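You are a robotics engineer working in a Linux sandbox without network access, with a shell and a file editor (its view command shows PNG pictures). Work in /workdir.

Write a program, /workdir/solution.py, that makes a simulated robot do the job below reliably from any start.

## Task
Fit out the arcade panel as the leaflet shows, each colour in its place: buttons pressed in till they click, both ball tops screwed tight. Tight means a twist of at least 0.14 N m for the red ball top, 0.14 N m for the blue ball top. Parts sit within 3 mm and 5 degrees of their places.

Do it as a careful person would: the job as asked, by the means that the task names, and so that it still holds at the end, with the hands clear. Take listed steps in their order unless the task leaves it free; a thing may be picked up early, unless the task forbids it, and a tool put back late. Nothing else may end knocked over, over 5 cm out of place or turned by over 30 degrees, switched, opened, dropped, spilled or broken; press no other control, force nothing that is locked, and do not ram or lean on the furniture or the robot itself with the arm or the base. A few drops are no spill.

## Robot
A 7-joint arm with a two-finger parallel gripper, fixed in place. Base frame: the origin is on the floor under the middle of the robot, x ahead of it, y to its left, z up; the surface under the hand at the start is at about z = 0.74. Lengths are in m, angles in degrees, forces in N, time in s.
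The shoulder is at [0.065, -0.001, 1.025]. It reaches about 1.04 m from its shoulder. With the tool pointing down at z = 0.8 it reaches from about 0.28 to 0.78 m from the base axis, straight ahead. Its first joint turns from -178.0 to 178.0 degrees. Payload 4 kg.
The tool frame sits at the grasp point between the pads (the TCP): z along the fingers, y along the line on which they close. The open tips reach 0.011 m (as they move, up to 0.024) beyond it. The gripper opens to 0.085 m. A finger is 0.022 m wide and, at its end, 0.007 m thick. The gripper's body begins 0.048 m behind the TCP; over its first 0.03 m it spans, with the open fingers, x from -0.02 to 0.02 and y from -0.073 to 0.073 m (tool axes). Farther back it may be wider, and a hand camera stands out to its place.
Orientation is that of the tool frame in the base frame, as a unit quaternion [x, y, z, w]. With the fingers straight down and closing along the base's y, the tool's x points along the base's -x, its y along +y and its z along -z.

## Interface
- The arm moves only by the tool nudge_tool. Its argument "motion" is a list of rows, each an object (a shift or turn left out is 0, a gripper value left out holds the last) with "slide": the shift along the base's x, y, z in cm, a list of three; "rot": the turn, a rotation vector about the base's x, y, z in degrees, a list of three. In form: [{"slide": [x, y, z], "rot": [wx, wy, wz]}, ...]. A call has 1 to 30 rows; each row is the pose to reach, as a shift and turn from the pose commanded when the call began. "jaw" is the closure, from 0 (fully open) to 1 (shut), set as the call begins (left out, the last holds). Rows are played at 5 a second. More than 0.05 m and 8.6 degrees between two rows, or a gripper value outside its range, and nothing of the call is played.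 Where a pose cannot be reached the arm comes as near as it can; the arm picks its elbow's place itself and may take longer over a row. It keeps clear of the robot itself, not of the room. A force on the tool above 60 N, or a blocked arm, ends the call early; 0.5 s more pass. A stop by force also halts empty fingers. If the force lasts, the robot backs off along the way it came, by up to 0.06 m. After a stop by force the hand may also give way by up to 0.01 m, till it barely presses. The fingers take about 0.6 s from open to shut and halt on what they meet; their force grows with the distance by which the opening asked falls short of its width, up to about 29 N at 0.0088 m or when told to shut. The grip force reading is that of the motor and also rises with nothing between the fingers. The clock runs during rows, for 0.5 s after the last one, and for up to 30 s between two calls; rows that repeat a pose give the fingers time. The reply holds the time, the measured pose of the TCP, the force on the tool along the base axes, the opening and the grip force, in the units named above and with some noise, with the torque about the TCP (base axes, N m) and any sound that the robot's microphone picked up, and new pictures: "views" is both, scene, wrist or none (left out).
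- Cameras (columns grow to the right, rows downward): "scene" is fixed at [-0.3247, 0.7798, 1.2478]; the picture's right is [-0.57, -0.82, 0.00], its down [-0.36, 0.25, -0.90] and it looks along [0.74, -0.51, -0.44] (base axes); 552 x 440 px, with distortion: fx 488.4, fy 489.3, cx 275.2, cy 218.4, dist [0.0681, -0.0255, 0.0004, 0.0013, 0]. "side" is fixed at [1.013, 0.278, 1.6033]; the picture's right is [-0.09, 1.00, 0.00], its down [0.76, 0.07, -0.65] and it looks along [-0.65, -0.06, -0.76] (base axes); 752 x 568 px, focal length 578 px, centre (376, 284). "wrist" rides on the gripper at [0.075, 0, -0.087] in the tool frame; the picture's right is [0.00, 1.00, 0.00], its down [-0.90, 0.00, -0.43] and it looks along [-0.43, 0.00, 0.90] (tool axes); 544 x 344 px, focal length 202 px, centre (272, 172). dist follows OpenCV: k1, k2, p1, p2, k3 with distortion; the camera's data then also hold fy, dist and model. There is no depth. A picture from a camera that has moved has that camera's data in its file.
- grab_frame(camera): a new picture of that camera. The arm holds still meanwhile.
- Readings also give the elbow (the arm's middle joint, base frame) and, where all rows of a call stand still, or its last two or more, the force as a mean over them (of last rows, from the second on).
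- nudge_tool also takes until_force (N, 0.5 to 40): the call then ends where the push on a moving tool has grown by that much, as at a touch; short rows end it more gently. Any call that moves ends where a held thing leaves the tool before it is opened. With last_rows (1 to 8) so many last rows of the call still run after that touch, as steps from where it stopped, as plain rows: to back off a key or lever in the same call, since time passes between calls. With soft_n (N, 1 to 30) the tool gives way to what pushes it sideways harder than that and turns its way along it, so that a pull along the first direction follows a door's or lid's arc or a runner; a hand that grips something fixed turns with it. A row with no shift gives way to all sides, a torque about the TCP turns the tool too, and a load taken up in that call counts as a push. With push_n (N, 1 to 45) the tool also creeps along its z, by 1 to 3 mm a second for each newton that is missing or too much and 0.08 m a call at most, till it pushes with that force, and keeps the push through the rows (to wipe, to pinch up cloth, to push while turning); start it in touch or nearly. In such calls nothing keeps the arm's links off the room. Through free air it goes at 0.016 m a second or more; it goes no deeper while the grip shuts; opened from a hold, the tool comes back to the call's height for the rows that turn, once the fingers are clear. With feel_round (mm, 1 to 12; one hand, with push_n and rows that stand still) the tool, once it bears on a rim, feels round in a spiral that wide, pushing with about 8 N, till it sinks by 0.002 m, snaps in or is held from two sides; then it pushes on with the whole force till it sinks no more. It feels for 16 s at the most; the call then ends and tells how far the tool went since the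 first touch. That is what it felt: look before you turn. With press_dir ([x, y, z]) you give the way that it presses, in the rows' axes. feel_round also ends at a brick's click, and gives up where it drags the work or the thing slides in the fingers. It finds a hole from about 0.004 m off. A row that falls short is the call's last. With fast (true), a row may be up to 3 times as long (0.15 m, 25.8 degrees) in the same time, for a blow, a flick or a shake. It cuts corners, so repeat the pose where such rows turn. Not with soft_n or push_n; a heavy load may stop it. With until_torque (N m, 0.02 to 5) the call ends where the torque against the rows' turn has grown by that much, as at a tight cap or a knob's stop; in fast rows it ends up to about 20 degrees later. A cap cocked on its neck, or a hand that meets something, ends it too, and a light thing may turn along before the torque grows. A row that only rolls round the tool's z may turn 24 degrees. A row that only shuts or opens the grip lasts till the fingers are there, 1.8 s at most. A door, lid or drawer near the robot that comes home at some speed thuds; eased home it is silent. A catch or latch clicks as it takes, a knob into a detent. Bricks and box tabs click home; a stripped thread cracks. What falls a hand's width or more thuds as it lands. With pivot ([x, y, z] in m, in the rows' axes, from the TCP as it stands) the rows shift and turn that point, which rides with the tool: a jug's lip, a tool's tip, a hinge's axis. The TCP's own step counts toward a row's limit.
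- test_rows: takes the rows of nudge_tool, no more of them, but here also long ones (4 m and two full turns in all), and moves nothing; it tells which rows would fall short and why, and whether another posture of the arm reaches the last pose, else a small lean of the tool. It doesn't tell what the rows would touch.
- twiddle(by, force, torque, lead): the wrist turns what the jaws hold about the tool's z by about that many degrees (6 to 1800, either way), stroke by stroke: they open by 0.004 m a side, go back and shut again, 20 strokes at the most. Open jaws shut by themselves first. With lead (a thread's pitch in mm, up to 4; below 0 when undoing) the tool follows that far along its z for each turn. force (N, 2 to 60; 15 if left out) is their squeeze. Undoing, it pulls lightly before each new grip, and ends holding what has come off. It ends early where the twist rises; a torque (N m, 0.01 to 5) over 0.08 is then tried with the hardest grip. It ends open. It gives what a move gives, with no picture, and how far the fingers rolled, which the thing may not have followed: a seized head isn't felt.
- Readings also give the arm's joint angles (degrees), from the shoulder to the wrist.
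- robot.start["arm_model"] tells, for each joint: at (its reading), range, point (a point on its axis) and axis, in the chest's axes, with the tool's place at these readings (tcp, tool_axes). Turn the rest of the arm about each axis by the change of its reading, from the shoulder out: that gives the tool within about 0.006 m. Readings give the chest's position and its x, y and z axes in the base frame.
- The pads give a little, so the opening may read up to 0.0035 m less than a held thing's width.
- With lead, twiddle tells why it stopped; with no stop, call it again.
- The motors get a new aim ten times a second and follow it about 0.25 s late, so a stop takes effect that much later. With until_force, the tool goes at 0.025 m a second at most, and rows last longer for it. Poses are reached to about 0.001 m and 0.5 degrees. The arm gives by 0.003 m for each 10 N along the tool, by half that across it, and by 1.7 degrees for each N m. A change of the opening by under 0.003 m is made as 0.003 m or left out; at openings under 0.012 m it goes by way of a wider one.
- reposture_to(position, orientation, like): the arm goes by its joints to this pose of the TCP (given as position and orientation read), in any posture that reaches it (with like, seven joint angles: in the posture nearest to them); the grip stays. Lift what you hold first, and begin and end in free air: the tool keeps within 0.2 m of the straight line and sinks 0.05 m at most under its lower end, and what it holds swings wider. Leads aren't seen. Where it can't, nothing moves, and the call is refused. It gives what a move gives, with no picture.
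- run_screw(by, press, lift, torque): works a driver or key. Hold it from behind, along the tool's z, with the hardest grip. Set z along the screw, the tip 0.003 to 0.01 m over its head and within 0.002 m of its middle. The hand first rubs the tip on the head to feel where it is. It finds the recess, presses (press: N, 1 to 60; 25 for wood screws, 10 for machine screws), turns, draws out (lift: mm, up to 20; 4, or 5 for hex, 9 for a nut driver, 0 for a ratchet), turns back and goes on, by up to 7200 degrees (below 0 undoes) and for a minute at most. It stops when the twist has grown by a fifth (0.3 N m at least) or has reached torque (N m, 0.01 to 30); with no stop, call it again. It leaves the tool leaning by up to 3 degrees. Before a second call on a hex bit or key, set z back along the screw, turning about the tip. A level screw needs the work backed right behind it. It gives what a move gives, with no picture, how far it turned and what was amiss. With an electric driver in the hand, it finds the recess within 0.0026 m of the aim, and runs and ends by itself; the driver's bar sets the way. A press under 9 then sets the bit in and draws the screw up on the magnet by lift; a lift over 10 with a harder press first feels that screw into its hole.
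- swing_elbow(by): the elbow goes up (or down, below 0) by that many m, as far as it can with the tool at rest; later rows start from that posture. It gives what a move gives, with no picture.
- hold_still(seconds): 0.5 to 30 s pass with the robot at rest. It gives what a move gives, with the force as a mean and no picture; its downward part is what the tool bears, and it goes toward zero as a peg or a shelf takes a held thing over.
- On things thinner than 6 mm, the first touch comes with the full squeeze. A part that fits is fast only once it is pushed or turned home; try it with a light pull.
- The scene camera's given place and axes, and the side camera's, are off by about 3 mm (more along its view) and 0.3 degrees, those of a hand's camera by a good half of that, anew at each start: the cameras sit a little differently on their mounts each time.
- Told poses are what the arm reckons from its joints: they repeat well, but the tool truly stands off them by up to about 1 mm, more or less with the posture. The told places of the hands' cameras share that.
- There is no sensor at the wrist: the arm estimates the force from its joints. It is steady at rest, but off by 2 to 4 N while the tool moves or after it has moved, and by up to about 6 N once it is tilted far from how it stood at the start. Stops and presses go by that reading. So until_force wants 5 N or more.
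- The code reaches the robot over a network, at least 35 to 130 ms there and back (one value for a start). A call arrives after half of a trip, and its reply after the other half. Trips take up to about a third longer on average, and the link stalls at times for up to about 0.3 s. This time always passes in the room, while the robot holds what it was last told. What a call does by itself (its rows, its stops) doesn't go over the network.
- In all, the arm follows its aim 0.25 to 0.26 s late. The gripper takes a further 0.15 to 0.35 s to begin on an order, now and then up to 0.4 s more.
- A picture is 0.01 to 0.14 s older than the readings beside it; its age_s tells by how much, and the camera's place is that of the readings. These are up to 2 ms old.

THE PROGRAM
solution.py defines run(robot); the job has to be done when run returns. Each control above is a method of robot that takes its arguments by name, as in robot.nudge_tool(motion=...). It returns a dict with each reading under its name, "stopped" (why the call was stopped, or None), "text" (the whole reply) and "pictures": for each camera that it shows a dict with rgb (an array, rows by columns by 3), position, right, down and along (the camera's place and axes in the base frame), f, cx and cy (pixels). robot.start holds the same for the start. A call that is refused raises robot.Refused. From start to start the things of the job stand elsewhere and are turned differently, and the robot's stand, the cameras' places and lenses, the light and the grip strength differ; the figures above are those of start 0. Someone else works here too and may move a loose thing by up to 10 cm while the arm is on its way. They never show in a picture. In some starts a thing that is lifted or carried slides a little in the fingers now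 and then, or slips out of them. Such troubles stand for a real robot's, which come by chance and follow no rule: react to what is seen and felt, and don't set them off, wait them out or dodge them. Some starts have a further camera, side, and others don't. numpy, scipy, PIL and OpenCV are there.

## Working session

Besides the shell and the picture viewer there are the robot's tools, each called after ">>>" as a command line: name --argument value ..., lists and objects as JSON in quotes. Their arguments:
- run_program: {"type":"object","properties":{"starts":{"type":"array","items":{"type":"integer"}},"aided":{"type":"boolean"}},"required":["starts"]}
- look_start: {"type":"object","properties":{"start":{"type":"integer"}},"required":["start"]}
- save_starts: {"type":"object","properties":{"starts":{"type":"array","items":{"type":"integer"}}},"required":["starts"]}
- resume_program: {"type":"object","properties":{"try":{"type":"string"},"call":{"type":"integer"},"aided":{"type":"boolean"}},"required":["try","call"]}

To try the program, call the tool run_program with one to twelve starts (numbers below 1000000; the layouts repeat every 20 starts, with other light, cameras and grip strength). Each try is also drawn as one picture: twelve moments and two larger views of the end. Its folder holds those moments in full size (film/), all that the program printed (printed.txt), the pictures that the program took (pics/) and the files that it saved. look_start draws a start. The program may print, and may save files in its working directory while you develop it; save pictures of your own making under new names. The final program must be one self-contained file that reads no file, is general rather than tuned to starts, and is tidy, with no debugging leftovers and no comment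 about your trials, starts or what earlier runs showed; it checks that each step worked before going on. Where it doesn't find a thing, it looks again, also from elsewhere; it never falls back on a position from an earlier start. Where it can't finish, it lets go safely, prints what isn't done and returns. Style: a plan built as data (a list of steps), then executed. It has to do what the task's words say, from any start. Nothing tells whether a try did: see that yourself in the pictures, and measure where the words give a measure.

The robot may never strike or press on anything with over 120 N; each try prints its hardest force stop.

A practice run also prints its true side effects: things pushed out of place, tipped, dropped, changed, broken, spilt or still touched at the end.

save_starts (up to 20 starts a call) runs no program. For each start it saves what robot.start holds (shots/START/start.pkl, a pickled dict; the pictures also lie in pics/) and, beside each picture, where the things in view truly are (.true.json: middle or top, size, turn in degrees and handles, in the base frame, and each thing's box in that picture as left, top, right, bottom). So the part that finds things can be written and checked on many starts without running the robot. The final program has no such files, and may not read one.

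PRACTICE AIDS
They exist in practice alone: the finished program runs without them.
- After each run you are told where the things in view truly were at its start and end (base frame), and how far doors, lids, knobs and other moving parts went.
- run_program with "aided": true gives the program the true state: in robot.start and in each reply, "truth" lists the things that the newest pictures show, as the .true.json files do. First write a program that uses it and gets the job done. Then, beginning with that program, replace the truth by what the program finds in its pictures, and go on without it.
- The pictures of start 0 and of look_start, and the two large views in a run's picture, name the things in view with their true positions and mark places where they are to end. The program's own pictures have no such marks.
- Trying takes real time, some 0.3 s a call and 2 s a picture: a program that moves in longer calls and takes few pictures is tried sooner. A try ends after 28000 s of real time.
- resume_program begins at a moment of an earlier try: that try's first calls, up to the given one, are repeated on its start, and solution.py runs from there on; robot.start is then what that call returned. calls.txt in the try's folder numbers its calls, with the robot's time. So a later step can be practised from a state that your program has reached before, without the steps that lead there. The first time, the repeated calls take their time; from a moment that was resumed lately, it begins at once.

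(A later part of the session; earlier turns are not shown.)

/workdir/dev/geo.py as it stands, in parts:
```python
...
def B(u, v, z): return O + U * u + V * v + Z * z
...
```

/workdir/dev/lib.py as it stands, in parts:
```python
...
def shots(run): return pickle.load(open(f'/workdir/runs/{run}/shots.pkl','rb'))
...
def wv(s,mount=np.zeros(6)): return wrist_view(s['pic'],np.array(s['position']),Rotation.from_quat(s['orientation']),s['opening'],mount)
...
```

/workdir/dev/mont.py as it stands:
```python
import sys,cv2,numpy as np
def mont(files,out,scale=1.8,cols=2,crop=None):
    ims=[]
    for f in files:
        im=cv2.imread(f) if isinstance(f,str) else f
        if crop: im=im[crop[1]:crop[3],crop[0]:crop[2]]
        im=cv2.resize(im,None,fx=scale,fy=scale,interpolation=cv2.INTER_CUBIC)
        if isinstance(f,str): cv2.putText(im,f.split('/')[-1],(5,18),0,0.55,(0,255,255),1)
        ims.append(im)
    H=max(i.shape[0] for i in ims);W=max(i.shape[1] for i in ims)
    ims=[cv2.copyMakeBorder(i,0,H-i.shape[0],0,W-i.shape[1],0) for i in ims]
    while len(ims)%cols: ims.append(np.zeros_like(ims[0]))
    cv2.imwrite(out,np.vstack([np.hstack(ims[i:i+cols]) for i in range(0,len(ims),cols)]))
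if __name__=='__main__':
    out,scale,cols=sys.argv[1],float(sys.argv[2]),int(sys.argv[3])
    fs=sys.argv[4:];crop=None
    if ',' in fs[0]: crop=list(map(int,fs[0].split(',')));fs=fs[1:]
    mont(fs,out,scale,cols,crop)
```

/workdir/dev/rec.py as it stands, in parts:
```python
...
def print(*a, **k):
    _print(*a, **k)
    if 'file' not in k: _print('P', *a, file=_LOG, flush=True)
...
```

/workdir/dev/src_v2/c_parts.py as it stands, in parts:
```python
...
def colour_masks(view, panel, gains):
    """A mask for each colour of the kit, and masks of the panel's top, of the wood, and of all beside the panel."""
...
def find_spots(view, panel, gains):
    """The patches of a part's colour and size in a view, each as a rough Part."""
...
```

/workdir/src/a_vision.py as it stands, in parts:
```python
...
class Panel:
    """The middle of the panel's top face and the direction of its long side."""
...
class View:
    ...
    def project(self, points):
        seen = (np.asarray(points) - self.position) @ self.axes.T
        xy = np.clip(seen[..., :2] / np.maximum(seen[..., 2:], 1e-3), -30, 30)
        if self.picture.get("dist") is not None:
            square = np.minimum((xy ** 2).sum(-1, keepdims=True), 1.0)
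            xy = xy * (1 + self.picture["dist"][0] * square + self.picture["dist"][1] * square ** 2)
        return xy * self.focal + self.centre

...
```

>>> run_program --starts '[43,44,45,46]' --aided true

```text
start 43: the program ran to its end; ended at 1818 s after 1111 calls; force stops 0; side effects: none; picture: runs/017_start43/film.png
truly, at the start (base frame, m): shaft sleeve middle [0.275, 0.316, 0.778], turned 45.0 degrees; dust disc middle [0.228, 0.362, 0.774], turned 45.0 degrees; shaft sleeve middle [0.401, 0.19, 0.778], turned 45.0 degrees; dust disc middle [0.447, 0.143, 0.774], turned 45.0 degrees; red arcade button middle [0.65, 0.141, 0.771], turned 45.0 degrees; yellow arcade button middle [0.551, 0.042, 0.771], turned 45.0 degrees; green arcade button middle [0.601, -0.007, 0.771], turned 45.0 degrees; blue arcade button middle [0.338, 0.253, 0.771], turned 45.0 degrees; white arcade button middle [0.65, 0.042, 0.771], turned 45.0 degrees; purple arcade button middle [0.077, 0.516, 0.771], turned 45.0 degrees; green arcade button middle [0.176, 0.615, 0.771], turned 45.0 degrees; white arcade button middle [0.176, 0.516, 0.771], turned 45.0 degrees; red arcade button middle [0.127, 0.565, 0.771], turned 45.0 degrees; yellow arcade button middle [0.127, 0.466, 0.771], turned 45.0 degrees; purple arcade button middle [0.7, 0.092, 0.771], turned 45.0 degrees; blue arcade button middle [0.601, 0.092, 0.771], turned 45.0 degrees
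truly, at the end (base frame, m): shaft sleeve middle [0.294, 0.466, 0.842], turned 45.0 degrees; dust disc middle [0.228, 0.362, 0.774], turned 45.0 degrees; shaft sleeve middle [0.303, 0.493, 0.842], turned 45.0 degrees; dust disc middle [0.447, 0.143, 0.774], turned 45.0 degrees; red arcade button middle [0.65, 0.141, 0.771], turned 45.0 degrees; yellow arcade button middle [0.551, 0.042, 0.771], turned 45.0 degrees; green arcade button middle [0.601, -0.007, 0.771], turned 45.0 degrees; blue arcade button middle [0.338, 0.253, 0.771], turned 45.0 degrees; white arcade button middle [0.65, 0.042, 0.771], turned 45.0 degrees; purple arcade button middle [0.077, 0.516, 0.771], turned 45.0 degrees; green arcade button middle [0.176, 0.615, 0.771], turned 45.0 degrees; white arcade button middle [0.54, 0.345, 0.843], turned 9.0 degrees; red arcade button middle [0.127, 0.565, 0.771], turned 45.0 degrees; yellow arcade button middle [0.127, 0.466, 0.771], turned 45.0 degrees; purple arcade button middle [0.7, 0.092, 0.771], turned 45.0 degrees; blue arcade button middle [0.601, 0.092, 0.771], turned 45.0 degrees
DROP white button at player 1 front 2 at [-300.4   71.4   83.5] []
white button at player 1 front 2: the part has slipped
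white button at player 1 front 2: the part has dropped
white button at player 1 front 2: the part is no longer where it was
white button at player 1 front 2: the part has to be stood up first
white button at player 1 front 2: a move ended early (out of reach)
white button at player 1 front 2: a move ended early (out of reach)
white button at player 1 front 2: a move ended early (out of reach)
white button at player 1 front 2: a move ended early (out of reach)
white button at player 1 front 2: a move ended early (out of reach)
white button at player 1 front 2: a move ended early (out of reach)
white button at player 1 front 2: a move ended early (out of reach)
white button at player 1 front 2: a move ended early (out of reach)
IMPASSE the white button at player 1 front 2 could not be fitted
purple button at player 2 front 2: a move ended early (out of reach)
purple button at player 2 front 2: a move ended early (out of reach)
purple button at player 2 front 2: a move ended early (out of reach)
purple button at player 2 front 2: a move ended early (out of reach)
purple button at player 2 front 2: a move ended early (out of reach)
purple button at player 2 front 2: a move ended early (out of reach)
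purple button at player 2 front 2: a move ended early (out of reach)
purple button at player 2 front 2: a move ended early (out of reach)
purple button at player 2 front 2: a move ended early (out of reach)
purple button at player 2 front 2: a move ended early (out of reach)
purple button at player 2 front 2: a move ended early (out of reach)
purple button at player 2 front 2: a move ended early (out of reach)
IMPASSE the purple button at player 2 front 2 could not be fitted
DROP black sleeve at player 1 stick at [-182.5  127.   161.1] []
black sleeve at player 1 stick: the part has slipped
black sleeve at player 1 stick: the part has dropped
IMPASSE no black sleeve is to be seen
IMPASSE no black disc is to be seen
IMPASSE no black disc is to be seen
wall 1827 cpu 83

start 44: the program ran to its end; ended at 1109 s after 681 calls; force stops 0; side effects: none; picture: runs/017_start44/film.png
truly, at the start (base frame, m): shaft sleeve middle [0.275, 0.316, 0.778], turned 45.0 degrees; dust disc middle [0.228, 0.362, 0.774], turned 45.0 degrees; shaft sleeve middle [0.401, 0.19, 0.778], turned 45.0 degrees; dust disc middle [0.447, 0.143, 0.774], turned 45.0 degrees; red arcade button middle [0.65, 0.141, 0.771], turned 45.0 degrees; yellow arcade button middle [0.551, 0.042, 0.771], turned 45.0 degrees; green arcade button middle [0.601, -0.008, 0.771], turned 45.0 degrees; blue arcade button middle [0.338, 0.253, 0.771], turned 45.0 degrees; white arcade button middle [0.65, 0.042, 0.771], turned 45.0 degrees; purple arcade button middle [0.078, 0.516, 0.771], turned 45.0 degrees; green arcade button middle [0.177, 0.615, 0.771], turned 45.0 degrees; white arcade button middle [0.177, 0.516, 0.771], turned 45.0 degrees; red arcade button middle [0.127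, 0.565, 0.771], turned 45.0 degrees; yellow arcade button middle [0.127, 0.466, 0.771], turned 45.0 degrees; purple arcade button middle [0.7, 0.091, 0.771], turned 45.0 degrees; blue arcade button middle [0.601, 0.091, 0.771], turned 45.0 degrees
truly, at the end (base frame, m): shaft sleeve middle [0.257, 0.375, 0.764], turned 137.0 degrees; dust disc middle [0.228, 0.362, 0.774], turned 45.0 degrees; shaft sleeve middle [0.303, 0.493, 0.842], turned 64.0 degrees; dust disc middle [0.303, 0.494, 0.828], turned 0.0 degrees; red arcade button middle [0.65, 0.141, 0.771], turned 45.0 degrees; yellow arcade button middle [0.551, 0.042, 0.771], turned 45.0 degrees; green arcade button middle [0.531, 0.284, 0.823], turned 79.0 degrees; blue arcade button middle [0.338, 0.253, 0.771], turned 45.0 degrees; white arcade button middle [0.65, 0.042, 0.771], turned 45.0 degrees; purple arcade button middle [0.078, 0.516, 0.771], turned 45.0 degrees; green arcade button middle [0.177, 0.615, 0.771], turned 45.0 degrees; white arcade button middle [0.177, 0.516, 0.771], turned 45.0 degrees; red arcade button middle [0.127, 0.565, 0.771], turned 45.0 degrees; yellow arcade button middle [0.127, 0.466, 0.771], turned 45.0 degrees; purple arcade button middle [0.7, 0.091, 0.771], turned 45.0 degrees; blue arcade button middle [0.565, 0.199, 0.823], turned 1.0 degrees
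DROP green button at player 2 back 1 at [343.   18.  160.9] ['thud']
green button at player 2 back 1: the part has slipped
green button at player 2 back 1: the part has dropped
DROP blue button at player 2 front 3 at [299.1  71.3 102.7] ['snap']
blue button at player 2 front 3: the part has slipped
blue button at player 2 front 3: the part has dropped
DROP black sleeve at player 1 stick at [-154.1   87.9  160.9] ['thud']
black sleeve at player 1 stick: the part has slipped
black sleeve at player 1 stick: the part has dropped
IMPASSE no black sleeve is to be seen
DROP black disc at player 1 stick at [154.6  -0.4 116.9] ['thud']
black disc at player 1 stick: the part has slipped
black disc at player 1 stick: the part has dropped
IMPASSE no black disc is to be seen
wall 1185 cpu 61

start 45: the program ran to its end; ended at 1033 s after 676 calls; force stops 0; side effects: button b01 on the floor; picture: runs/017_start45/film.png
truly, at the start (base frame, m): shaft sleeve middle [0.275, 0.316, 0.778], turned 45.0 degrees; dust disc middle [0.228, 0.362, 0.774], turned 45.0 degrees; shaft sleeve middle [0.401, 0.19, 0.778], turned 45.0 degrees; dust disc middle [0.447, 0.143, 0.774], turned 45.0 degrees; red arcade button middle [0.65, 0.141, 0.771], turned 45.0 degrees; yellow arcade button middle [0.551, 0.042, 0.771], turned 45.0 degrees; green arcade button middle [0.601, -0.008, 0.771], turned 45.0 degrees; blue arcade button middle [0.338, 0.253, 0.771], turned 45.0 degrees; white arcade button middle [0.65, 0.042, 0.771], turned 45.0 degrees; purple arcade button middle [0.078, 0.516, 0.771], turned 45.0 degrees; green arcade button middle [0.177, 0.615, 0.771], turned 45.0 degrees; white arcade button middle [0.177, 0.516, 0.771], turned 45.0 degrees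; red arcade button middle [0.127, 0.565, 0.771], turned 45.0 degrees; yellow arcade button middle [0.127, 0.466, 0.771], turned 45.0 degrees; purple arcade button middle [0.7, 0.091, 0.771], turned 45.0 degrees; blue arcade button middle [0.601, 0.091, 0.771], turned 45.0 degrees
truly, at the end (base frame, m): shaft sleeve middle [0.303, 0.493, 0.842], turned 152.0 degrees; dust disc middle [0.303, 0.493, 0.828], turned -90.0 degrees; shaft sleeve middle [0.472, 0.323, 0.842], turned -52.0 degrees; dust disc middle [0.472, 0.323, 0.828], turned 45.0 degrees; red arcade button middle [0.65, 0.141, 0.771], turned 45.0 degrees; yellow arcade button middle [0.551, 0.042, 0.771], turned 45.0 degrees; green arcade button middle [0.601, -0.008, 0.771], turned 45.0 degrees; blue arcade button middle [0.338, 0.253, 0.771], turned 45.0 degrees; white arcade button middle [0.37, 0.403, 0.823], turned 45.0 degrees; purple arcade button middle [0.078, 0.516, 0.771], turned 45.0 degrees; green arcade button middle [0.177, 0.615, 0.771], turned 45.0 degrees; white arcade button middle [-0.078, 0.243, 0.014], turned -63.0 degrees; red arcade button middle [0.126, 0.57, 0.771], turned 42.0 degrees; yellow arcade button middle [0.4, 0.432, 0.823], turned 0.0 degrees; purple arcade button middle [0.7, 0.091, 0.771], turned 45.0 degrees; blue arcade button middle [0.601, 0.091, 0.771], turned 45.0 degrees
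DROP yellow button at player 1 back 2 at [-166.7  105.4  160.9] []
yellow button at player 1 back 2: the part has slipped
yellow button at player 1 back 2: the part has dropped
yellow button at player 1 back 2: the part has to be stood up first
yellow button at player 1 back 2: the part has to be stood up first
DROP white button at player 1 front 2 at [-299.8   71.6  155.3] ['thud']
white button at player 1 front 2: the part has slipped
white button at player 1 front 2: the part has dropped
DROP black sleeve at player 1 stick at [-130.1   57.   160.9] ['snap']
black sleeve at player 1 stick: the part has slipped
black sleeve at player 1 stick: the part has dropped
black sleeve at player 1 stick: the part has to be stood up first
DROP black sleeve at player 2 stick at [ 65.   80.8 160.9] ['snap']
black sleeve at player 2 stick: the part has slipped
black sleeve at player 2 stick: the part has dropped
black sleeve at player 2 stick: the part has to be stood up first
DROP black disc at player 1 stick at [-189.3  130.6  160.3] ['snap']
black disc at player 1 stick: the part has slipped
black disc at player 1 stick: the part has dropped
black disc at player 1 stick: the grip has the wrong width
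black disc at player 1 stick: the grip has the wrong width
black disc at player 1 stick: the grip has the wrong width
black disc at player 1 stick: the grip has the wrong width
DROP black disc at player 2 stick at [155.5  -0.3  69.5] ['snap']
black disc at player 2 stick: the part has slipped
black disc at player 2 stick: the part has dropped
wall 1293 cpu 81

start 46: the program ran to its end; ended at 986 s after 631 calls; force stops 0; side effects: none; picture: runs/017_start46/film.png
truly, at the start (base frame, m): shaft sleeve middle [0.275, 0.316, 0.778], turned 45.0 degrees; dust disc middle [0.228, 0.362, 0.774], turned 45.0 degrees; shaft sleeve middle [0.401, 0.19, 0.778], turned 45.0 degrees; dust disc middle [0.447, 0.143, 0.774], turned 45.0 degrees; red arcade button middle [0.65, 0.141, 0.771], turned 45.0 degrees; yellow arcade button middle [0.551, 0.042, 0.771], turned 45.0 degrees; green arcade button middle [0.601, -0.008, 0.771], turned 45.0 degrees; blue arcade button middle [0.338, 0.253, 0.771], turned 45.0 degrees; white arcade button middle [0.65, 0.042, 0.771], turned 45.0 degrees; purple arcade button middle [0.078, 0.516, 0.771], turned 45.0 degrees; green arcade button middle [0.177, 0.615, 0.771], turned 45.0 degrees; white arcade button middle [0.177, 0.516, 0.771], turned 45.0 degrees; red arcade button middle [0.127, 0.565, 0.771], turned 45.0 degrees; yellow arcade button middle [0.127, 0.466, 0.771], turned 45.0 degrees; purple arcade button middle [0.7, 0.091, 0.771], turned 45.0 degrees; blue arcade button middle [0.601, 0.091, 0.771], turned 45.0 degrees
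truly, at the end (base frame, m): shaft sleeve middle [0.302, 0.493, 0.842], turned 45.0 degrees; dust disc middle [0.302, 0.493, 0.828], turned 45.0 degrees; shaft sleeve middle [0.472, 0.324, 0.842], turned 45.0 degrees; dust disc middle [0.452, 0.186, 0.761], turned 45.0 degrees; red arcade button middle [0.65, 0.141, 0.771], turned 45.0 degrees; yellow arcade button middle [0.551, 0.042, 0.771], turned 45.0 degrees; green arcade button middle [0.601, -0.008, 0.771], turned 45.0 degrees; blue arcade button middle [0.338, 0.253, 0.771], turned 45.0 degrees; white arcade button middle [0.651, 0.035, 0.771], turned 42.0 degrees; purple arcade button middle [0.078, 0.516, 0.771], turned 45.0 degrees; green arcade button middle [0.177, 0.615, 0.771], turned 45.0 degrees; white arcade button middle [0.177, 0.516, 0.771], turned 45.0 degrees; red arcade button middle [0.127, 0.565, 0.771], turned 45.0 degrees; yellow arcade button middle [0.127, 0.466, 0.771], turned 45.0 degrees; purple arcade button middle [0.54, 0.233, 0.823], turned 78.0 degrees; blue arcade button middle [0.592, 0.087, 0.771], turned 50.0 degrees
DROP purple button at player 2 front 2 at [303.3 137.9 160.9] ['thud']
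purple button at player 2 front 2: the part has slipped
purple button at player 2 front 2: the part has dropped
purple button at player 2 front 2: the part has to be stood up first
DROP orange button at start at [-86.8 197.1 160.9] ['snap']
orange button at start: the part has slipped
orange button at start: the part has dropped
orange button at start: the part is not between the fingers
orange button at start: the part has to be stood up first
orange button at start: the part has to be stood up first
orange button at start: the part has to be stood up first
DROP black sleeve at player 1 stick at [-172.   113.   160.9] ['snap']
black sleeve at player 1 stick: the part has slipped
black sleeve at player 1 stick: the part has dropped
DROP black sleeve at player 2 stick at [ 69.9  61.5 160.9] ['snap']
black sleeve at player 2 stick: the part has slipped
black sleeve at player 2 stick: the part has dropped
DROP black disc at player 1 stick at [-179.3   86.5  160.9] ['snap']
black disc at player 1 stick: the part has slipped
black disc at player 1 stick: the part has dropped
DROP black disc at player 2 stick at [128.5  34.5 160.9] ['thud']
black disc at player 2 stick: the part has slipped
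black disc at player 2 stick: the part has dropped
IMPASSE no black disc is to be seen
wall 1167 cpu 83
```

```bash
cd /workdir; f=runs/017_start43/log.txt; n=$(grep -n "T set down" $f | head -1 | cut -d: -f1); sed -n "$((n-12)),$((n+48))p" $f | cut -c1-250
```

```text
c81 picture #26
T A  part=<white button [-281.3   87.9   28.4] ax[   0    0 -100] m0.59 sure> moved=[ 0.9 -0.2  0. ] share=0.7887 colours={'white'}
c82 nudge t131.6 [-286.6   82.1   23.2] y-0 o50.0 F [-1.1, 0.2, 1.7] Tz -0.14 {'until_force': 6} stopped in row 9: the force on the tool changed by as much as was asked; the commanded pose now lies on the ro {'stopped in row 9': "the force on the too
c83 nudge t132.3 [-286.4   82.3   25.2] y-0 o50.0 F [-0.3, 0.0, 0.3] Tz -0.16   
c84 picture #27
T B  part=<white button [-280.9   88.1   28.3] ax[   0    0 -100] m0.69 sure> rivals=[]
c85 nudge t134.3 [-286.4   82.4   25.4] y-0 o33.7 F [-0.2, 0.4, 1.2] Tz -0.16 {'jaw': 1.0}  
c86 nudge t135.4 [-286.6   82.5   45.4] y-0 o33.7 F [-0.5, -0.8, 0.1] Tz -0.19   
P white button at player 1 front 2: the part has to be stood up first
c87 picture #28
T setback white button at player 1 front 2 view=#28
c88 nudge t136.9 [-286.7   82.4   45. ] y-0 o33.7 F [-0.7, -0.8, 0.1] Tz -0.2   
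T set down  held=<white button [-8.5  0.  -0.7] ax[26  0 97] m0.59 sure> tilt=-68 yaw=-71.2241 merit=0.0072
c89 nudge t138.4 [-287.4   82.   161.3] y-0 o33.7 F [0.2, 0.0, 1.4] Tz -0.09   
c90 nudge t143.2 [ 79.8 202.7 181. ] y-71 o33.7 F [0.0, -1.1, -2.7] Tz -0.14   
c91 nudge t144.3 [ 79.5 203.4 110.6] y-71 o33.7 F [-0.2, 0.7, -1.4] Tz -0.01   
c92 nudge t147.0 [ 79.8 203.6  98. ] y-71 o33.7 F [-0.3, -0.3, -1.1] Tz -0.1 {'until_force': 6} stopped in row 11: the force on the tool changed by as much as was asked; the commanded pose now lies on the r {'stopped in row 11': "the force on the too
c93 nudge t148.4 [ 79.8 203.6  98. ] y-71 o45.6 F [-0.3, -0.3, -1.7] Tz -0.09 {'jaw': 0.4623529411764705}  
c94 nudge t149.7 [ 79.6 203.1 128.4] y-71 o45.6 F [-1.0, 0.2, -3.0] Tz -0.2   
c95 nudge t150.6 [ 80.  203.5 161.4] y-71 o45.6 F [0.0, 0.0, -2.5] Tz 0.0   
c96 nudge t155.3 [ 82.6 193.  160.8] y-198 o50.3 F [-0.7, 0.1, 1.1] Tz -0.28 {'jaw': 0.4117647058823529}  
c97 nudge t158.9 [ 85.3 186.1 160.6] y78 o50.3 F [-0.2, -1.1, -0.8] Tz 0.02 {'jaw': 0.4117647058823529}  
c98 nudge t159.9 [ 84.8 187.  144.8] y78 o50.3 F [-1.1, -0.5, 0.5] Tz -0.05   
c99 picture #29
c100 nudge t160.8 [ 84.9 186.3 161. ] y78 o50.3 F [-1.1, -1.0, 0.1] Tz -0.12   
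c101 nudge t164.9 [ 76.2 233.4 161. ] y-147 o50.3 F [-1.2, -0.5, -0.1] Tz -0.07 {'jaw': 0.4117647058823529}  
c102 nudge t165.9 [ 76.  232.4 144.6] y-147 o50.3 F [-0.8, 1.1, 0.2] Tz 0.0   
c103 picture #30
c104 nudge t166.8 [ 75.9 233.1 160.4] y-147 o50.3 F [0.3, -1.2, 0.4] Tz -0.13   
c105 nudge t169.0 [ 68.9 221.6 160.7] y-110 o50.3 F [-0.9, 0.0, 1.0] Tz -0.11 {'jaw': 0.4117647058823529}  {'out of reach, approached as far as the arm can': 'row 5 (row 5: joint 7 at its end (1 is at the shoulder); short by 0.001 m and 3.0 degrees)'
c106 nudge t170.7 [ 64.9 176.6 270.6] y-147 o50.3 F [-1.3, -0.6, 0.3] Tz -0.02 {'jaw': 0.4117647058823529}  
c107 picture #31
c108 nudge t172.1 [ -3.3 124.  270.3] y-141 o50.3 F [0.4, 0.8, 0.3] Tz -0.08 {'jaw': 0.4117647058823529}  
c109 picture #32
c110 nudge t174.1 [ -1.8 263.6 269.6] y-140 o50.3 F [-1.0, -0.6, 0.3] Tz -0.22 {'jaw': 0.4117647058823529}  
c111 picture #33
c112 nudge t176.4 [235.5 127.2 270.4] y-164 o50.3 F [-1.5, 0.4, 0.1] Tz -0.09 {'jaw': 0.4117647058823529}  
c113 picture #34
c114 nudge t178.0 [221.3 226.1 269.8] y-159 o50.3 F [-1.0, -0.4, 1.0] Tz -0.16 {'jaw': 0.4117647058823529}  
c115 picture #35
c116 nudge t181.0 [ -4.7 -46.5 269.7] y-144 o50.3 F [-0.1, 0.3, 1.1] Tz 0.02 {'jaw': 0.4117647058823529}  
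c117 picture #36
c118 nudge t183.1 [231.4 -40.2 270. ] y-173 o50.3 F [-1.5, 0.2, 0.8] Tz -0.17 {'jaw': 0.4117647058823529}  
c119 picture #37
c120 nudge t186.6 [-240.2  124.8  269.7] y-117 o50.3 F [0.1, 0.1, 0.1] Tz -0.16 {'jaw': 0.4117647058823529}  
c121 picture #38
c122 nudge t188.2 [-229.7  232.5  269.7] y-120 o50.3 F [-2.2, -0.4, -0.2] Tz -0.06 {'jaw': 0.4117647058823529}  
c123 picture #39
c124 nudge t190.8 [-236.1  -43.8  269.7] y-110 o50.3 F [0.3, -0.7, 0.3] Tz -0.26 {'jaw': 0.4117647058823529}  
c125 picture #40
c126 nudge t195.1 [434.3  88.2 269.6] y-180 o50.3 F [-0.2, -1.3, 1.0] Tz -0.23 {'jaw': 0.4117647058823529}  
c127 picture #41
c128 nudge t196.6 [377.2 137.3 269.7] y-173 o50.3 F [0.2, -0.5, 0.4] Tz 0.0 {'jaw': 0.4117647058823529}  
c129 picture #42
c130 nudge t200.9 [165.  -35.6 160.8] y63 o50.3 F [0.3, 0.5, 1.5] Tz -0.12 {'jaw': 0.4117647058823529}  
c131 nudge t202.1 [164.3 -34.7  75.2] y63 o50.3 F [-0.1, -0.2, 1.4] Tz -0.07   
c132 picture #43
c133 nudge t203.3 [164.  -35.  161.2] y63 o50.3 F [0.3, 0.2, -0.2] Tz -0.17   
c134 nudge t207.5 [169.4  20.9 160.7] y-163 o50.3 F [-1.6, -0.8, 1.1] Tz -0.15 {'jaw': 0.4117647058823529}  
c135 nudge t208.7 [169.3  20.8  74.7] y-163 o50.3 F [0.5, 0.2, 1.0] Tz 0.06   
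c136 picture #44
```

```bash
cd /workdir; for s in 43 44 46; do echo == $s; awk '/DROP black/{p=1} p' runs/017_start$s/log.txt | grep -E "^(P|T study|T A|T B)" | cut -c1-220 | head -34; done
```

```text
== 43
P DROP black sleeve at player 1 stick at [-182.5  127.   161.1] []
P black sleeve at player 1 stick: the part has slipped
P black sleeve at player 1 stick: the part has dropped
T A  part=<black sleeve [89.  -0.5  6.3] ax[  0   0 100] m0.70 sure> moved=[ 0.1 -0.   0. ] share=0.7852 colours={'black'}
T A  part=<black sleeve [89.  -0.4  6.3] ax[  0   0 100] m0.70 sure> moved=[-0.2  0.2  0. ] share=0.8226 colours={'black'}
T B  part=<black sleeve [89.  -0.6  6. ] ax[  0   0 100] m0.89 sure> rivals=[<black disc [89.2  1.1 19.9] ax[  0   0 100] m0.23 >]
P IMPASSE no black sleeve is to be seen
P IMPASSE no black disc is to be seen
P IMPASSE no black disc is to be seen
== 44
P DROP black sleeve at player 1 stick at [-154.1   87.9  160.9] ['thud']
P black sleeve at player 1 stick: the part has slipped
P black sleeve at player 1 stick: the part has dropped
T study  rough=<black disc [-155.3   -0.7   15.7] ax[  0   0 100] m0.79 sure> middle=[-152.7    6.4   12.8] part=<black sleeve [-150.9   -7.6    5.8] ax[60 76 24] m0.23 > seen=3
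T study  rough=<black disc [154.7  -0.3  16.3] ax[  0   0 100] m0.71 sure> middle=[154.8   0.2  14.9] part=<black disc [154.5  -0.4  16.2] ax[  0   0 100] m0.71 > seen=3
T A  part=<black sleeve [88.6 -0.4  6.1] ax[  0   0 100] m0.82 sure> moved=[-0.1 -0.   0. ] share=0.8828 colours={'black'}
T A  part=<black sleeve [88.5 -0.5  6.1] ax[  0   0 100] m0.82 sure> moved=[-0.2  0.   0. ] share=0.9312 colours={'black'}
T B  part=<black sleeve [88.3 -0.6  6.3] ax[  0   0 100] m0.90 sure> rivals=[<black disc [89.  -0.4 18.3] ax[  0   0 100] m0.23 >]
T study  rough=<black disc [-152.8    9.2   16.9] ax[  0   0 100] m0.50 > middle=[-151.9    8.2   12.4] part=<black sleeve [-148.1   -5.     2.7] ax[48 85 20] m0.20 > seen=3
T study  rough=<black sleeve [421.5   6.8   3.4] ax[  0   0 100] m0.22 > middle=[424.9  19.4  17.9] part=<black sleeve [421.4  17.7  -1.6] ax[  0   0 100] m0.16 > seen=1
T study  rough=<black disc [154.5  -0.4  16.2] ax[  0   0 100] m0.71 sure> middle=[154.8   0.1  15.1] part=<black disc [154.5  -0.4  16.4] ax[  0   0 100] m0.69 > seen=3
P IMPASSE no black sleeve is to be seen
T A  part=<black disc [154.5  -0.4  16.4] ax[  0   0 100] m0.69 sure> moved=[ 0.1 -0.1  0. ] share=0.9235 colours={'black'}
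T A  part=<black disc [154.6  -0.4  16.4] ax[  0   0 100] m0.69 sure> moved=[-0.2  0.2  0. ] share=0.7173 colours={'black'}
T B  part=<black disc [154.4  -0.6  16. ] ax[  0   0 100] m0.75 sure> rivals=[<black sleeve [154.5  -1.5   1.8] ax[  0   0 100] m0.24 >]
P DROP black disc at player 1 stick at [154.6  -0.4 116.9] ['thud']
P black disc at player 1 stick: the part has slipped
P black disc at player 1 stick: the part has dropped
T study  rough=<black disc [-153.    10.1   16.9] ax[  0   0 100] m0.52 > middle=[-152.1    7.7   13. ] part=<black sleeve [-151.5   -6.5    7.4] ax[66 75 -1] m0.26 > seen=3
T study  rough=<black disc [154.1  -0.2  16.9] ax[  0   0 100] m0.76 > middle=[155.4  -1.4  14.8] part=<black disc [154.9  -1.9  16.2] ax[  0   0 100] m0.67 > seen=3
T A  part=<black disc [154.9  -1.9  16.2] ax[  0   0 100] m0.67 sure> moved=[ 0.3 -0.5  0. ] share=0.9163 colours={'black'}
T A  part=<black disc [155.4  -2.   16.2] ax[  0   0 100] m0.67 sure> moved=[-0.3  0.2  0. ] share=0.8017 colours={'black'}
T B  part=<black disc [155.3  -2.2  15.7] ax[  0   0 100] m0.83 sure> rivals=[<black sleeve [153.6  -0.5   5. ] ax[  0   0 100] m0.30 >]
T study  rough=<black disc [-152.7   10.1   16.9] ax[  0   0 100] m0.60 > middle=[-152.3    7.7   13.3] part=<black sleeve [-151.3    6.8    1.8] ax[  0   0 100] m0.21 > seen=3
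T study  rough=<black sleeve [418.1  -2.4   3.4] ax[  0   0 100] m0.25 > middle=[424.2  18.   17.9] part=<black sleeve [418.6  -0.2   5. ] ax[73 67  8] m0.19 > seen=1
T study  rough=<black sleeve [418.2  18.2   3.4] ax[  0   0 100] m0.21 > middle=[424.1  14.8  17.9] part=<black sleeve [420.9  10.9  -0.3] ax[  0   0 100] m0.14 > seen=1
P IMPASSE no black disc is to be seen
== 46
P DROP black sleeve at player 1 stick at [-172.   113.   160.9] ['snap']
P black sleeve at player 1 stick: the part has slipped
P black sleeve at player 1 stick: the part has dropped
T study  rough=<black sleeve [-172.2  114.1   73.4] ax[  0   0 100] m0.73 > middle=[-171.4  112.4   82.5] part=<black sleeve [-172.2  112.7   70.6] ax[  0   0 100] m0.60 > seen=3
T A  part=<black sleeve [-172.2  112.7   70.6] ax[  0   0 100] m0.60 sure> moved=[ 0.2 -0.2  0. ] share=0.3075 colours={'black'}
T A  part=<black sleeve [-171.8  112.8   70.6] ax[  0   0 100] m0.60 sure> moved=[-0.2  0.3  0. ] share=0.8317 colours={'black'}
T B  part=<black sleeve [-172.   112.3   70.1] ax[  0   0 100] m0.70 sure> rivals=[<black disc [-174.   114.1   87.1] ax[  0   0 100] m0.07 >]
T A  part=<black sleeve [88.6 -0.1  4.9] ax[  0   0 100] m0.76 sure> moved=[-0.1 -0.3  0. ] share=0.8178 colours={'black'}
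T A  part=<black sleeve [88.7 -0.4  4.9] ax[  0   0 100] m0.76 sure> moved=[-0.3 -0.5  0. ] share=0.7420 colours={'black'}
T B  part=<black sleeve [88.5 -0.6  5.9] ax[  0   0 100] m0.62 sure> rivals=[<black disc [89.2 -1.2 15.3] ax[  0   0 100] m0.18 >]
P DROP black sleeve at player 2 stick at [ 69.9  61.5 160.9] ['snap']
P black sleeve at player 2 stick: the part has slipped
P black sleeve at player 2 stick: the part has dropped
T study  rough=<black sleeve [73.9 38.8  3.4] ax[  0   0 100] m0.39 > middle=[72.  68.5 82.1] part=<black sleeve [67.6 54.5 80.7] ax[89 45  3] m0.20 > seen=2
T study  rough=<black sleeve [69.9 67.1 73.4] ax[  0   0 100] m0.38 > middle=[72.  68.1 78.9] part=<black sleeve [68.9 67.4 69.3] ax[  0   0 100] m0.41 > seen=2
T A  part=<black sleeve [68.9 67.4 69.3] ax[  0   0 100] m0.41 sure> moved=[-0.6  0.1  0. ] share=0.2020 colours={'black'}
T A  part=<black sleeve [68.9 67.4 69.3] ax[  0   0 100] m0.41 sure> moved=[-0.3 -0.2  0. ] share=0.7982 colours=set()
T B  part=<black sleeve [68.7 67.5 69.8] ax[  0   0 100] m0.74 sure> rivals=[<black disc [68.3 65.2 79.1] ax[  0   0 100] m0.08 >]
T A  part=<black disc [-155.3   -0.1   15.6] ax[  0   0 100] m0.72 sure> moved=[0.  0.3 0. ] share=0.7565 colours={'black'}
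T A  part=<black disc [-155.5    0.1   15.6] ax[  0   0 100] m0.72 sure> moved=[-0.7 -0.2  0. ] share=0.8138 colours={'black'}
T B  part=<black disc [-155.4    0.1   16.3] ax[  0   0 100] m0.57 sure> rivals=[<black sleeve [-156.3   -0.7    2. ] ax[  0   0 100] m0.25 >]
P DROP black disc at player 1 stick at [-179.3   86.5  160.9] ['snap']
P black disc at player 1 stick: the part has slipped
P black disc at player 1 stick: the part has dropped
T study  rough=<black disc [-182.5   91.8   86.9] ax[  0   0 100] m0.82 > middle=[-183.6   97.5   87.9] part=<black disc [-181.1   85.1   70.1] ax[  0   0 100] m0.41 > seen=1
T A  part=<black disc [-181.1   85.1   70.1] ax[  0   0 100] m0.41 sure> moved=[0.3 0.  0. ] share=0.4491 colours=set()
T A  part=<black disc [-180.9   85.3   70.1] ax[  0   0 100] m0.41 sure> moved=[-0.1 -0.2  0. ] share=0.7140 colours=set()
T B  part=<black disc [-181.1   85.4   71. ] ax[  0   0 100] m0.47 sure> rivals=[<black sleeve [-181.6   84.5   53.2] ax[  0   0 100] m0.20 >]
T A  part=<black disc [154.8  -0.1  15.3] ax[  0   0 100] m0.66 sure> moved=[-0.1 -0.   0. ] share=0.7493 colours={'black'}
T A  part=<black disc [154.8  -0.2  15.3] ax[  0   0 100] m0.66 sure> moved=[-0.3 -0.2  0. ] share=0.5728 colours={'black'}
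T B  part=<black disc [154.4  -0.3  15.8] ax[  0   0 100] m0.49 sure> rivals=[<black sleeve [154.5   2.1   5.3] ax[  0   0 100] m0.32 >]
P DROP black disc at player 2 stick at [128.5  34.5 160.9] ['thud']
P black disc at player 2 stick: the part has slipped
P black disc at player 2 stick: the part has dropped
```

```bash
cd /workdir; grep -A14 "DROP black disc at player 2" runs/017_start46/log.txt | grep picture;  grep -A14 "DROP black sleeve at player 1" runs/017_start44/log.txt | grep picture; grep -n -E "^P|T (study|B|grasp)|until_force|jaw': 0.56" runs/017_start45/log.txt | awk '/DROP black disc at player 1/{p=1} p' | cut -c1-190 | head -48; head -c 600 runs/017_start43/calls.txt
```

```text
c485 picture #128
c487 picture #129
c489 picture #130
c492 picture #131
c142 picture #38
c144 picture #39
c146 picture #40
c148 picture #41
c150 picture #42
562:P DROP black disc at player 1 stick at [-189.3  130.6  160.3] ['snap']
564:P black disc at player 1 stick: the part has slipped
568:P black disc at player 1 stick: the part has dropped
584:T study  rough=<black disc [-183.8  118.9   86.9] ax[  0   0 100] m0.70 > middle=[-183.6  120.4   87.9] part=<black sleeve [-173.6  107.5   85.4] ax[18 98  2] m0.32 > seen=1
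618:T study  rough=<black sleeve [-169.6  138.5   73.4] ax[  0   0 100] m0.50 > middle=[-180.6  127.7   87.9] part=<black disc [-181.8  114.9   69.8] ax[  0   0 100] m0.58 > seen=1
623:T grasp black disc at player 1 stick grasp=Grasp(yaw=np.float64(-134.98992281222183), tilt=0, shift=0.0, width=0.04, drawback=0.0)
628:c491 nudge t753.7 [-182.1  114.1   90.9] y-135 o50.2 F [0.7, -0.5, 1.6] Tz 0.24 {'until_force': 6} stopped in row 9: the force on the tool changed by as much as was asked; the commanded 
631:T B  part=<black disc [-181.8  114.4   69.2] ax[  0   0 100] m0.69 sure> rivals=[<black sleeve [-181.8  115.9   59.3] ax[  0   0 100] m0.35 >]
633:c495 nudge t757.0 [-181.9  115.    92.6] y-135 o38.3 F [-0.6, -0.5, 6.8] Tz 0.07 {'jaw': 0.5647058823529412}  
635:P black disc at player 1 stick: the grip has the wrong width
664:T study  rough=<black sleeve [-183.1  107.8   73.4] ax[  0   0 100] m0.19 > middle=[-182.6  124.    87.9] part=<black disc [-181.2  114.8   70.3] ax[  0   0 100] m0.56 > seen=1
669:T grasp black disc at player 1 stick grasp=Grasp(yaw=np.float64(-134.98992281222183), tilt=0, shift=0.0, width=0.04, drawback=0.0)
674:c530 nudge t818.3 [-179.7  114.6   90.9] y-135 o50.5 F [-1.5, 0.2, -0.1] Tz 0.22 {'until_force': 6} stopped in row 9: the force on the tool changed by as much as was asked; the commanded
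677:T B  part=<black disc [-180.9  114.3   69.6] ax[  0   0 100] m0.76 sure> rivals=[<black sleeve [-181.1  116.2   59.9] ax[  0   0 100] m0.30 >]
679:c534 nudge t822.1 [-180.1  115.6   92.8] y-135 o38.3 F [1.4, 0.0, 5.0] Tz 0.08 {'jaw': 0.5647058823529412}  
681:P black disc at player 1 stick: the grip has the wrong width
698:T study  rough=<black sleeve [-182.2  106.1   73.4] ax[  0   0 100] m0.19 > middle=[-181.3  124.    87.9] part=<black disc [-179.7  115.    70.3] ax[  0   0 100] m0.54 > seen=1
703:T grasp black disc at player 1 stick grasp=Grasp(yaw=np.float64(-134.98992281222183), tilt=0, shift=0.0, width=0.04, drawback=0.0)
708:c557 nudge t858.6 [-179.6  114.3   90.9] y-135 o50.5 F [0.0, 0.8, 0.0] Tz 0.13 {'until_force': 6} stopped in row 9: the force on the tool changed by as much as was asked; the commanded p
711:T B  part=<black disc [-179.2  114.3   69.6] ax[  0   0 100] m0.68 sure> rivals=[<black sleeve [-179.5  115.9   59.9] ax[  0   0 100] m0.29 >]
713:c561 nudge t862.8 [-179.2  115.    92.5] y-135 o38.3 F [0.8, 1.2, 5.4] Tz 0.16 {'jaw': 0.5647058823529412}  
715:P black disc at player 1 stick: the grip has the wrong width
732:T study  rough=<black sleeve [-181.2  105.6   73.4] ax[  0   0 100] m0.29 > middle=[-180.   123.7   87.9] part=<black disc [-178.6  114.7   70.4] ax[  0   0 100] m0.51 > seen=1
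737:T grasp black disc at player 1 stick grasp=Grasp(yaw=np.float64(-134.98992281222183), tilt=0, shift=0.0, width=0.04, drawback=0.0)
742:c584 nudge t899.0 [-177.2  113.8   90.8] y-135 o50.5 F [-0.3, 0.8, -0.2] Tz 0.26 {'until_force': 6} stopped in row 9: the force on the tool changed by as much as was asked; the commanded
745:T B  part=<black disc [-178.5  113.9   69.2] ax[  0   0 100] m0.69 sure> rivals=[<black sleeve [-178.8  116.    59.9] ax[  0   0 100] m0.35 >]
747:c588 nudge t903.2 [-177.5  114.8   92.7] y-135 o38.3 F [0.4, 2.5, 5.3] Tz 0.1 {'jaw': 0.5647058823529412}  
749:P black disc at player 1 stick: the grip has the wrong width
766:T study  rough=<black sleeve [-178.2  105.8   73.4] ax[  0   0 100] m0.25 > middle=[-178.2  124.5   87.9] part=<black disc [-176.3  114.7   69.9] ax[  0   0 100] m0.56 > seen=1
771:T grasp black disc at player 1 stick grasp=Grasp(yaw=np.float64(-134.98992281222183), tilt=0, shift=0.0, width=0.04, drawback=0.0)
776:c611 nudge t939.3 [-177.8  113.2   91. ] y-135 o50.5 F [-1.5, -0.1, -0.4] Tz 0.15 {'until_force': 6} stopped in row 9: the force on the tool changed by as much as was asked; the commande
779:T B  part=<black disc [-176.3  113.9   69.4] ax[  0   0 100] m0.74 sure> rivals=[<black sleeve [-176.4  116.5   60.6] ax[  0   0 100] m0.27 >]
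781:c615 nudge t943.1 [-177.2  114.4   93. ] y-135 o38.9 F [-2.2, -0.7, 5.8] Tz -0.02 {'jaw': 0.5647058823529412}  
789:c621 nudge t954.0 [-195.2  145.    93.9] y-135 o38.9 F [0.1, 0.6, -0.2] Tz 0.14 {'until_force': 7}  
799:T grasp black disc at player 2 stick grasp=Grasp(yaw=np.float64(-134.98992281222183), tilt=0, shift=0.0, width=0.04, drawback=0.0)
804:c631 nudge t968.0 [155.8  -0.1  30.8] y-135 o50.5 F [0.5, 0.7, 0.0] Tz 0.27 {'until_force': 6}  
806:T B  part=<black disc [155.6  -0.3  16. ] ax[  0   0 100] m0.55 sure> rivals=[<black sleeve [156.2  -1.5   1.7] ax[  0   0 100] m0.24 >]
813:P DROP black disc at player 2 stick at [155.5  -0.3  69.5] ['snap']
816:P black disc at player 2 stick: the part has slipped
820:P black disc at player 2 stick: the part has dropped
836:T study  rough=<black disc [156.3   2.3  16.9] ax[  0   0 100] m0.77 > middle=[157.5   0.4  14.3] part=<black disc [156.4   0.2  16.2] ax[  0   0 100] m0.58 > seen=2
841:T grasp black disc at player 2 stick grasp=Grasp(yaw=np.float64(-134.98992281222183), tilt=0, shift=0.0, width=0.04, drawback=0.0)
846:c663 nudge t1014.5 [156.6   0.1  30.7] y-135 o49.5 F [0.0, 1.3, -0.6] Tz 0.15 {'until_force': 6}  
848:T B  part=<black disc [156.4   0.3  16.5] ax[  0   0 100] m0.52 sure> rivals=[<black sleeve [156.6  -0.6   2.6] ax[  0   0 100] m0.30 >]
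857:c671 nudge t1026.8 [ 44.8 144.8  93.1] y-135 o39.6 F [0.7, -0.2, -0.4] Tz 0.29 {'until_force': 7}  
1 0.1 s grab_frame
2 12.2 s reposture_to
3 13.2 s nudge_tool
4 13.2 s grab_frame
5 19.2 s nudge_tool
6 20.1 s nudge_tool
7 23.6 s nudge_tool
8 24.3 s nudge_tool
9 25.3 s nudge_tool
10 28.4 s nudge_tool
11 28.5 s grab_frame
12 30.9 s nudge_tool
13 30.9 s grab_frame
14 32.7 s nudge_tool
15 32.8 s grab_frame
16 34.9 s nudge_tool
17 35.0 s grab_frame
18 37.0 s nudge_tool
19 37.0 s grab_frame
20 39.0 s nudge_tool
21 39.1 s grab_frame
22 42.2 s nudge_tool
23 42.3 s grab_frame
24 48.1 s nudge_tool
25 48.1 s grab_frame
26 50.3 s nudge_tool
27 51.7 s nudge_tool
28 51.7 s grab_frame
29 54.0 s nudge_tool
```

```bash
cd /workdir; cat > dev/t26.py <<'E'
import sys; sys.path.insert(0,'/workdir/dev')
from lib import *
def panel_of(run):
    m,y,mount,g=pickle.load(open(f'/workdir/runs/{run}/cal.pkl','rb')); return Panel(m,y),mount,g
def tile(run,i,at,k=3,half=60):
    s=shots(run)[i]; p,mount,g=panel_of(run); v=wv(s,mount); c=v.project(at)
    masks=colour_masks(v,p,g)[0]
    x0,y0=int(c[0]-half),int(c[1]-half); M=np.float32([[k,0,-x0*k],[0,k,-y0*k]])
    im=cv2.warpAffine(np.ascontiguousarray(v.rgb[:,:,::-1]),M,(2*half*k,)*2,flags=cv2.INTER_CUBIC)
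    mk=cv2.warpAffine(masks['black']*255,M,(2*half*k,)*2,flags=cv2.INTER_NEAREST)
    cv2.drawContours(im,cv2.findContours(mk,cv2.RETR_LIST,cv2.CHAIN_APPROX_NONE)[0],-1,(0,255,0),1)
    return im
if __name__=='__main__':
    L=open('/workdir/runs/017_start45/log.txt').read().split('\n')
    ids=[int(l.split('#')[1]) for l in L[568:584] if 'picture #' in l]; print(ids)
    r=[[tile('017_start46',i,B(.128,.033,.761)) for i in (130,131,132,133)],
       [tile('017_start44',i,B(-.143,.029,.764)) for i in (41,42,43,44)],
       [tile('017_start45',i,B(-.182,.115,.828)) for i in ids[-4:]]]
    cv2.imwrite('/workdir/pics/t26.png',np.vstack([np.hstack(x) for x in r]))
E
python3 dev/t26.py
```

```text
[122, 123, 124, 125, 126]
```

View /workdir/pics/t26.png

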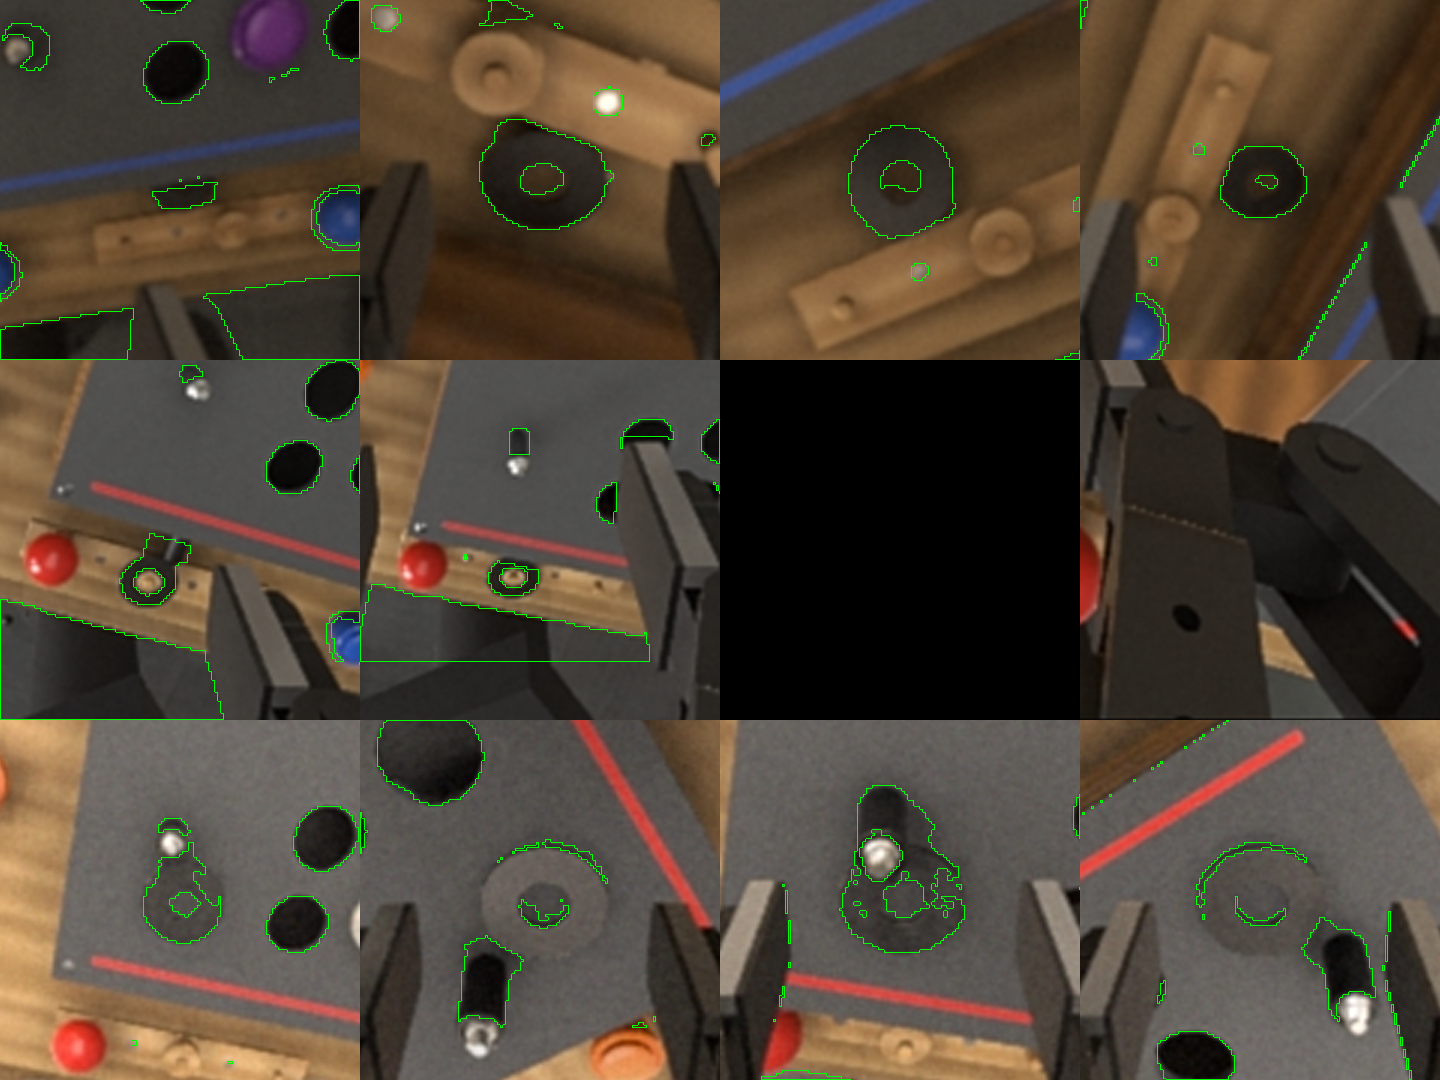

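```bash
cd /workdir; cat > dev/t27.py <<'E'
import sys; sys.path.insert(0,'/workdir/dev')
from t26 import *
run='017_start46'; p,mount,g=panel_of(run)
ims=[]
for i in (129,130,131,132,133):
    v=wv(shots(run)[i],mount)
    print(i,[(s.name,(toB(s.waist)*1000).round()) for s in find_spots(v,p,g) if s.colour=='black'])
    masks,top,wood,beside=colour_masks(v,p,g)
    im=v.rgb[:,:,::-1].copy(); im[beside&~wood]=(255,0,255); im[~beside&~top]//=3; ims.append(im)
cv2.imwrite('/workdir/pics/t27.png',np.vstack([np.hstack(ims[1:3]),np.hstack(ims[3:5])]))
E
python3 dev/t27.py
```

```text
129 [('black sleeve', array([ 48., 151., 845.])), ('black sleeve', array([-177.,  150.,  845.]))]
130 [('black sleeve', array([128.,  30., 775.])), ('black disc', array([-181.,  148.,  845.])), ('black sleeve', array([ 52., 145., 845.]))]
131 [('black disc', array([132.,  23., 775.]))]
132 [('black disc', array([128.,  34., 775.]))]
133 [('black sleeve', array([ 44., 136., 845.])), ('black disc', array([120.,  31., 775.]))]
```

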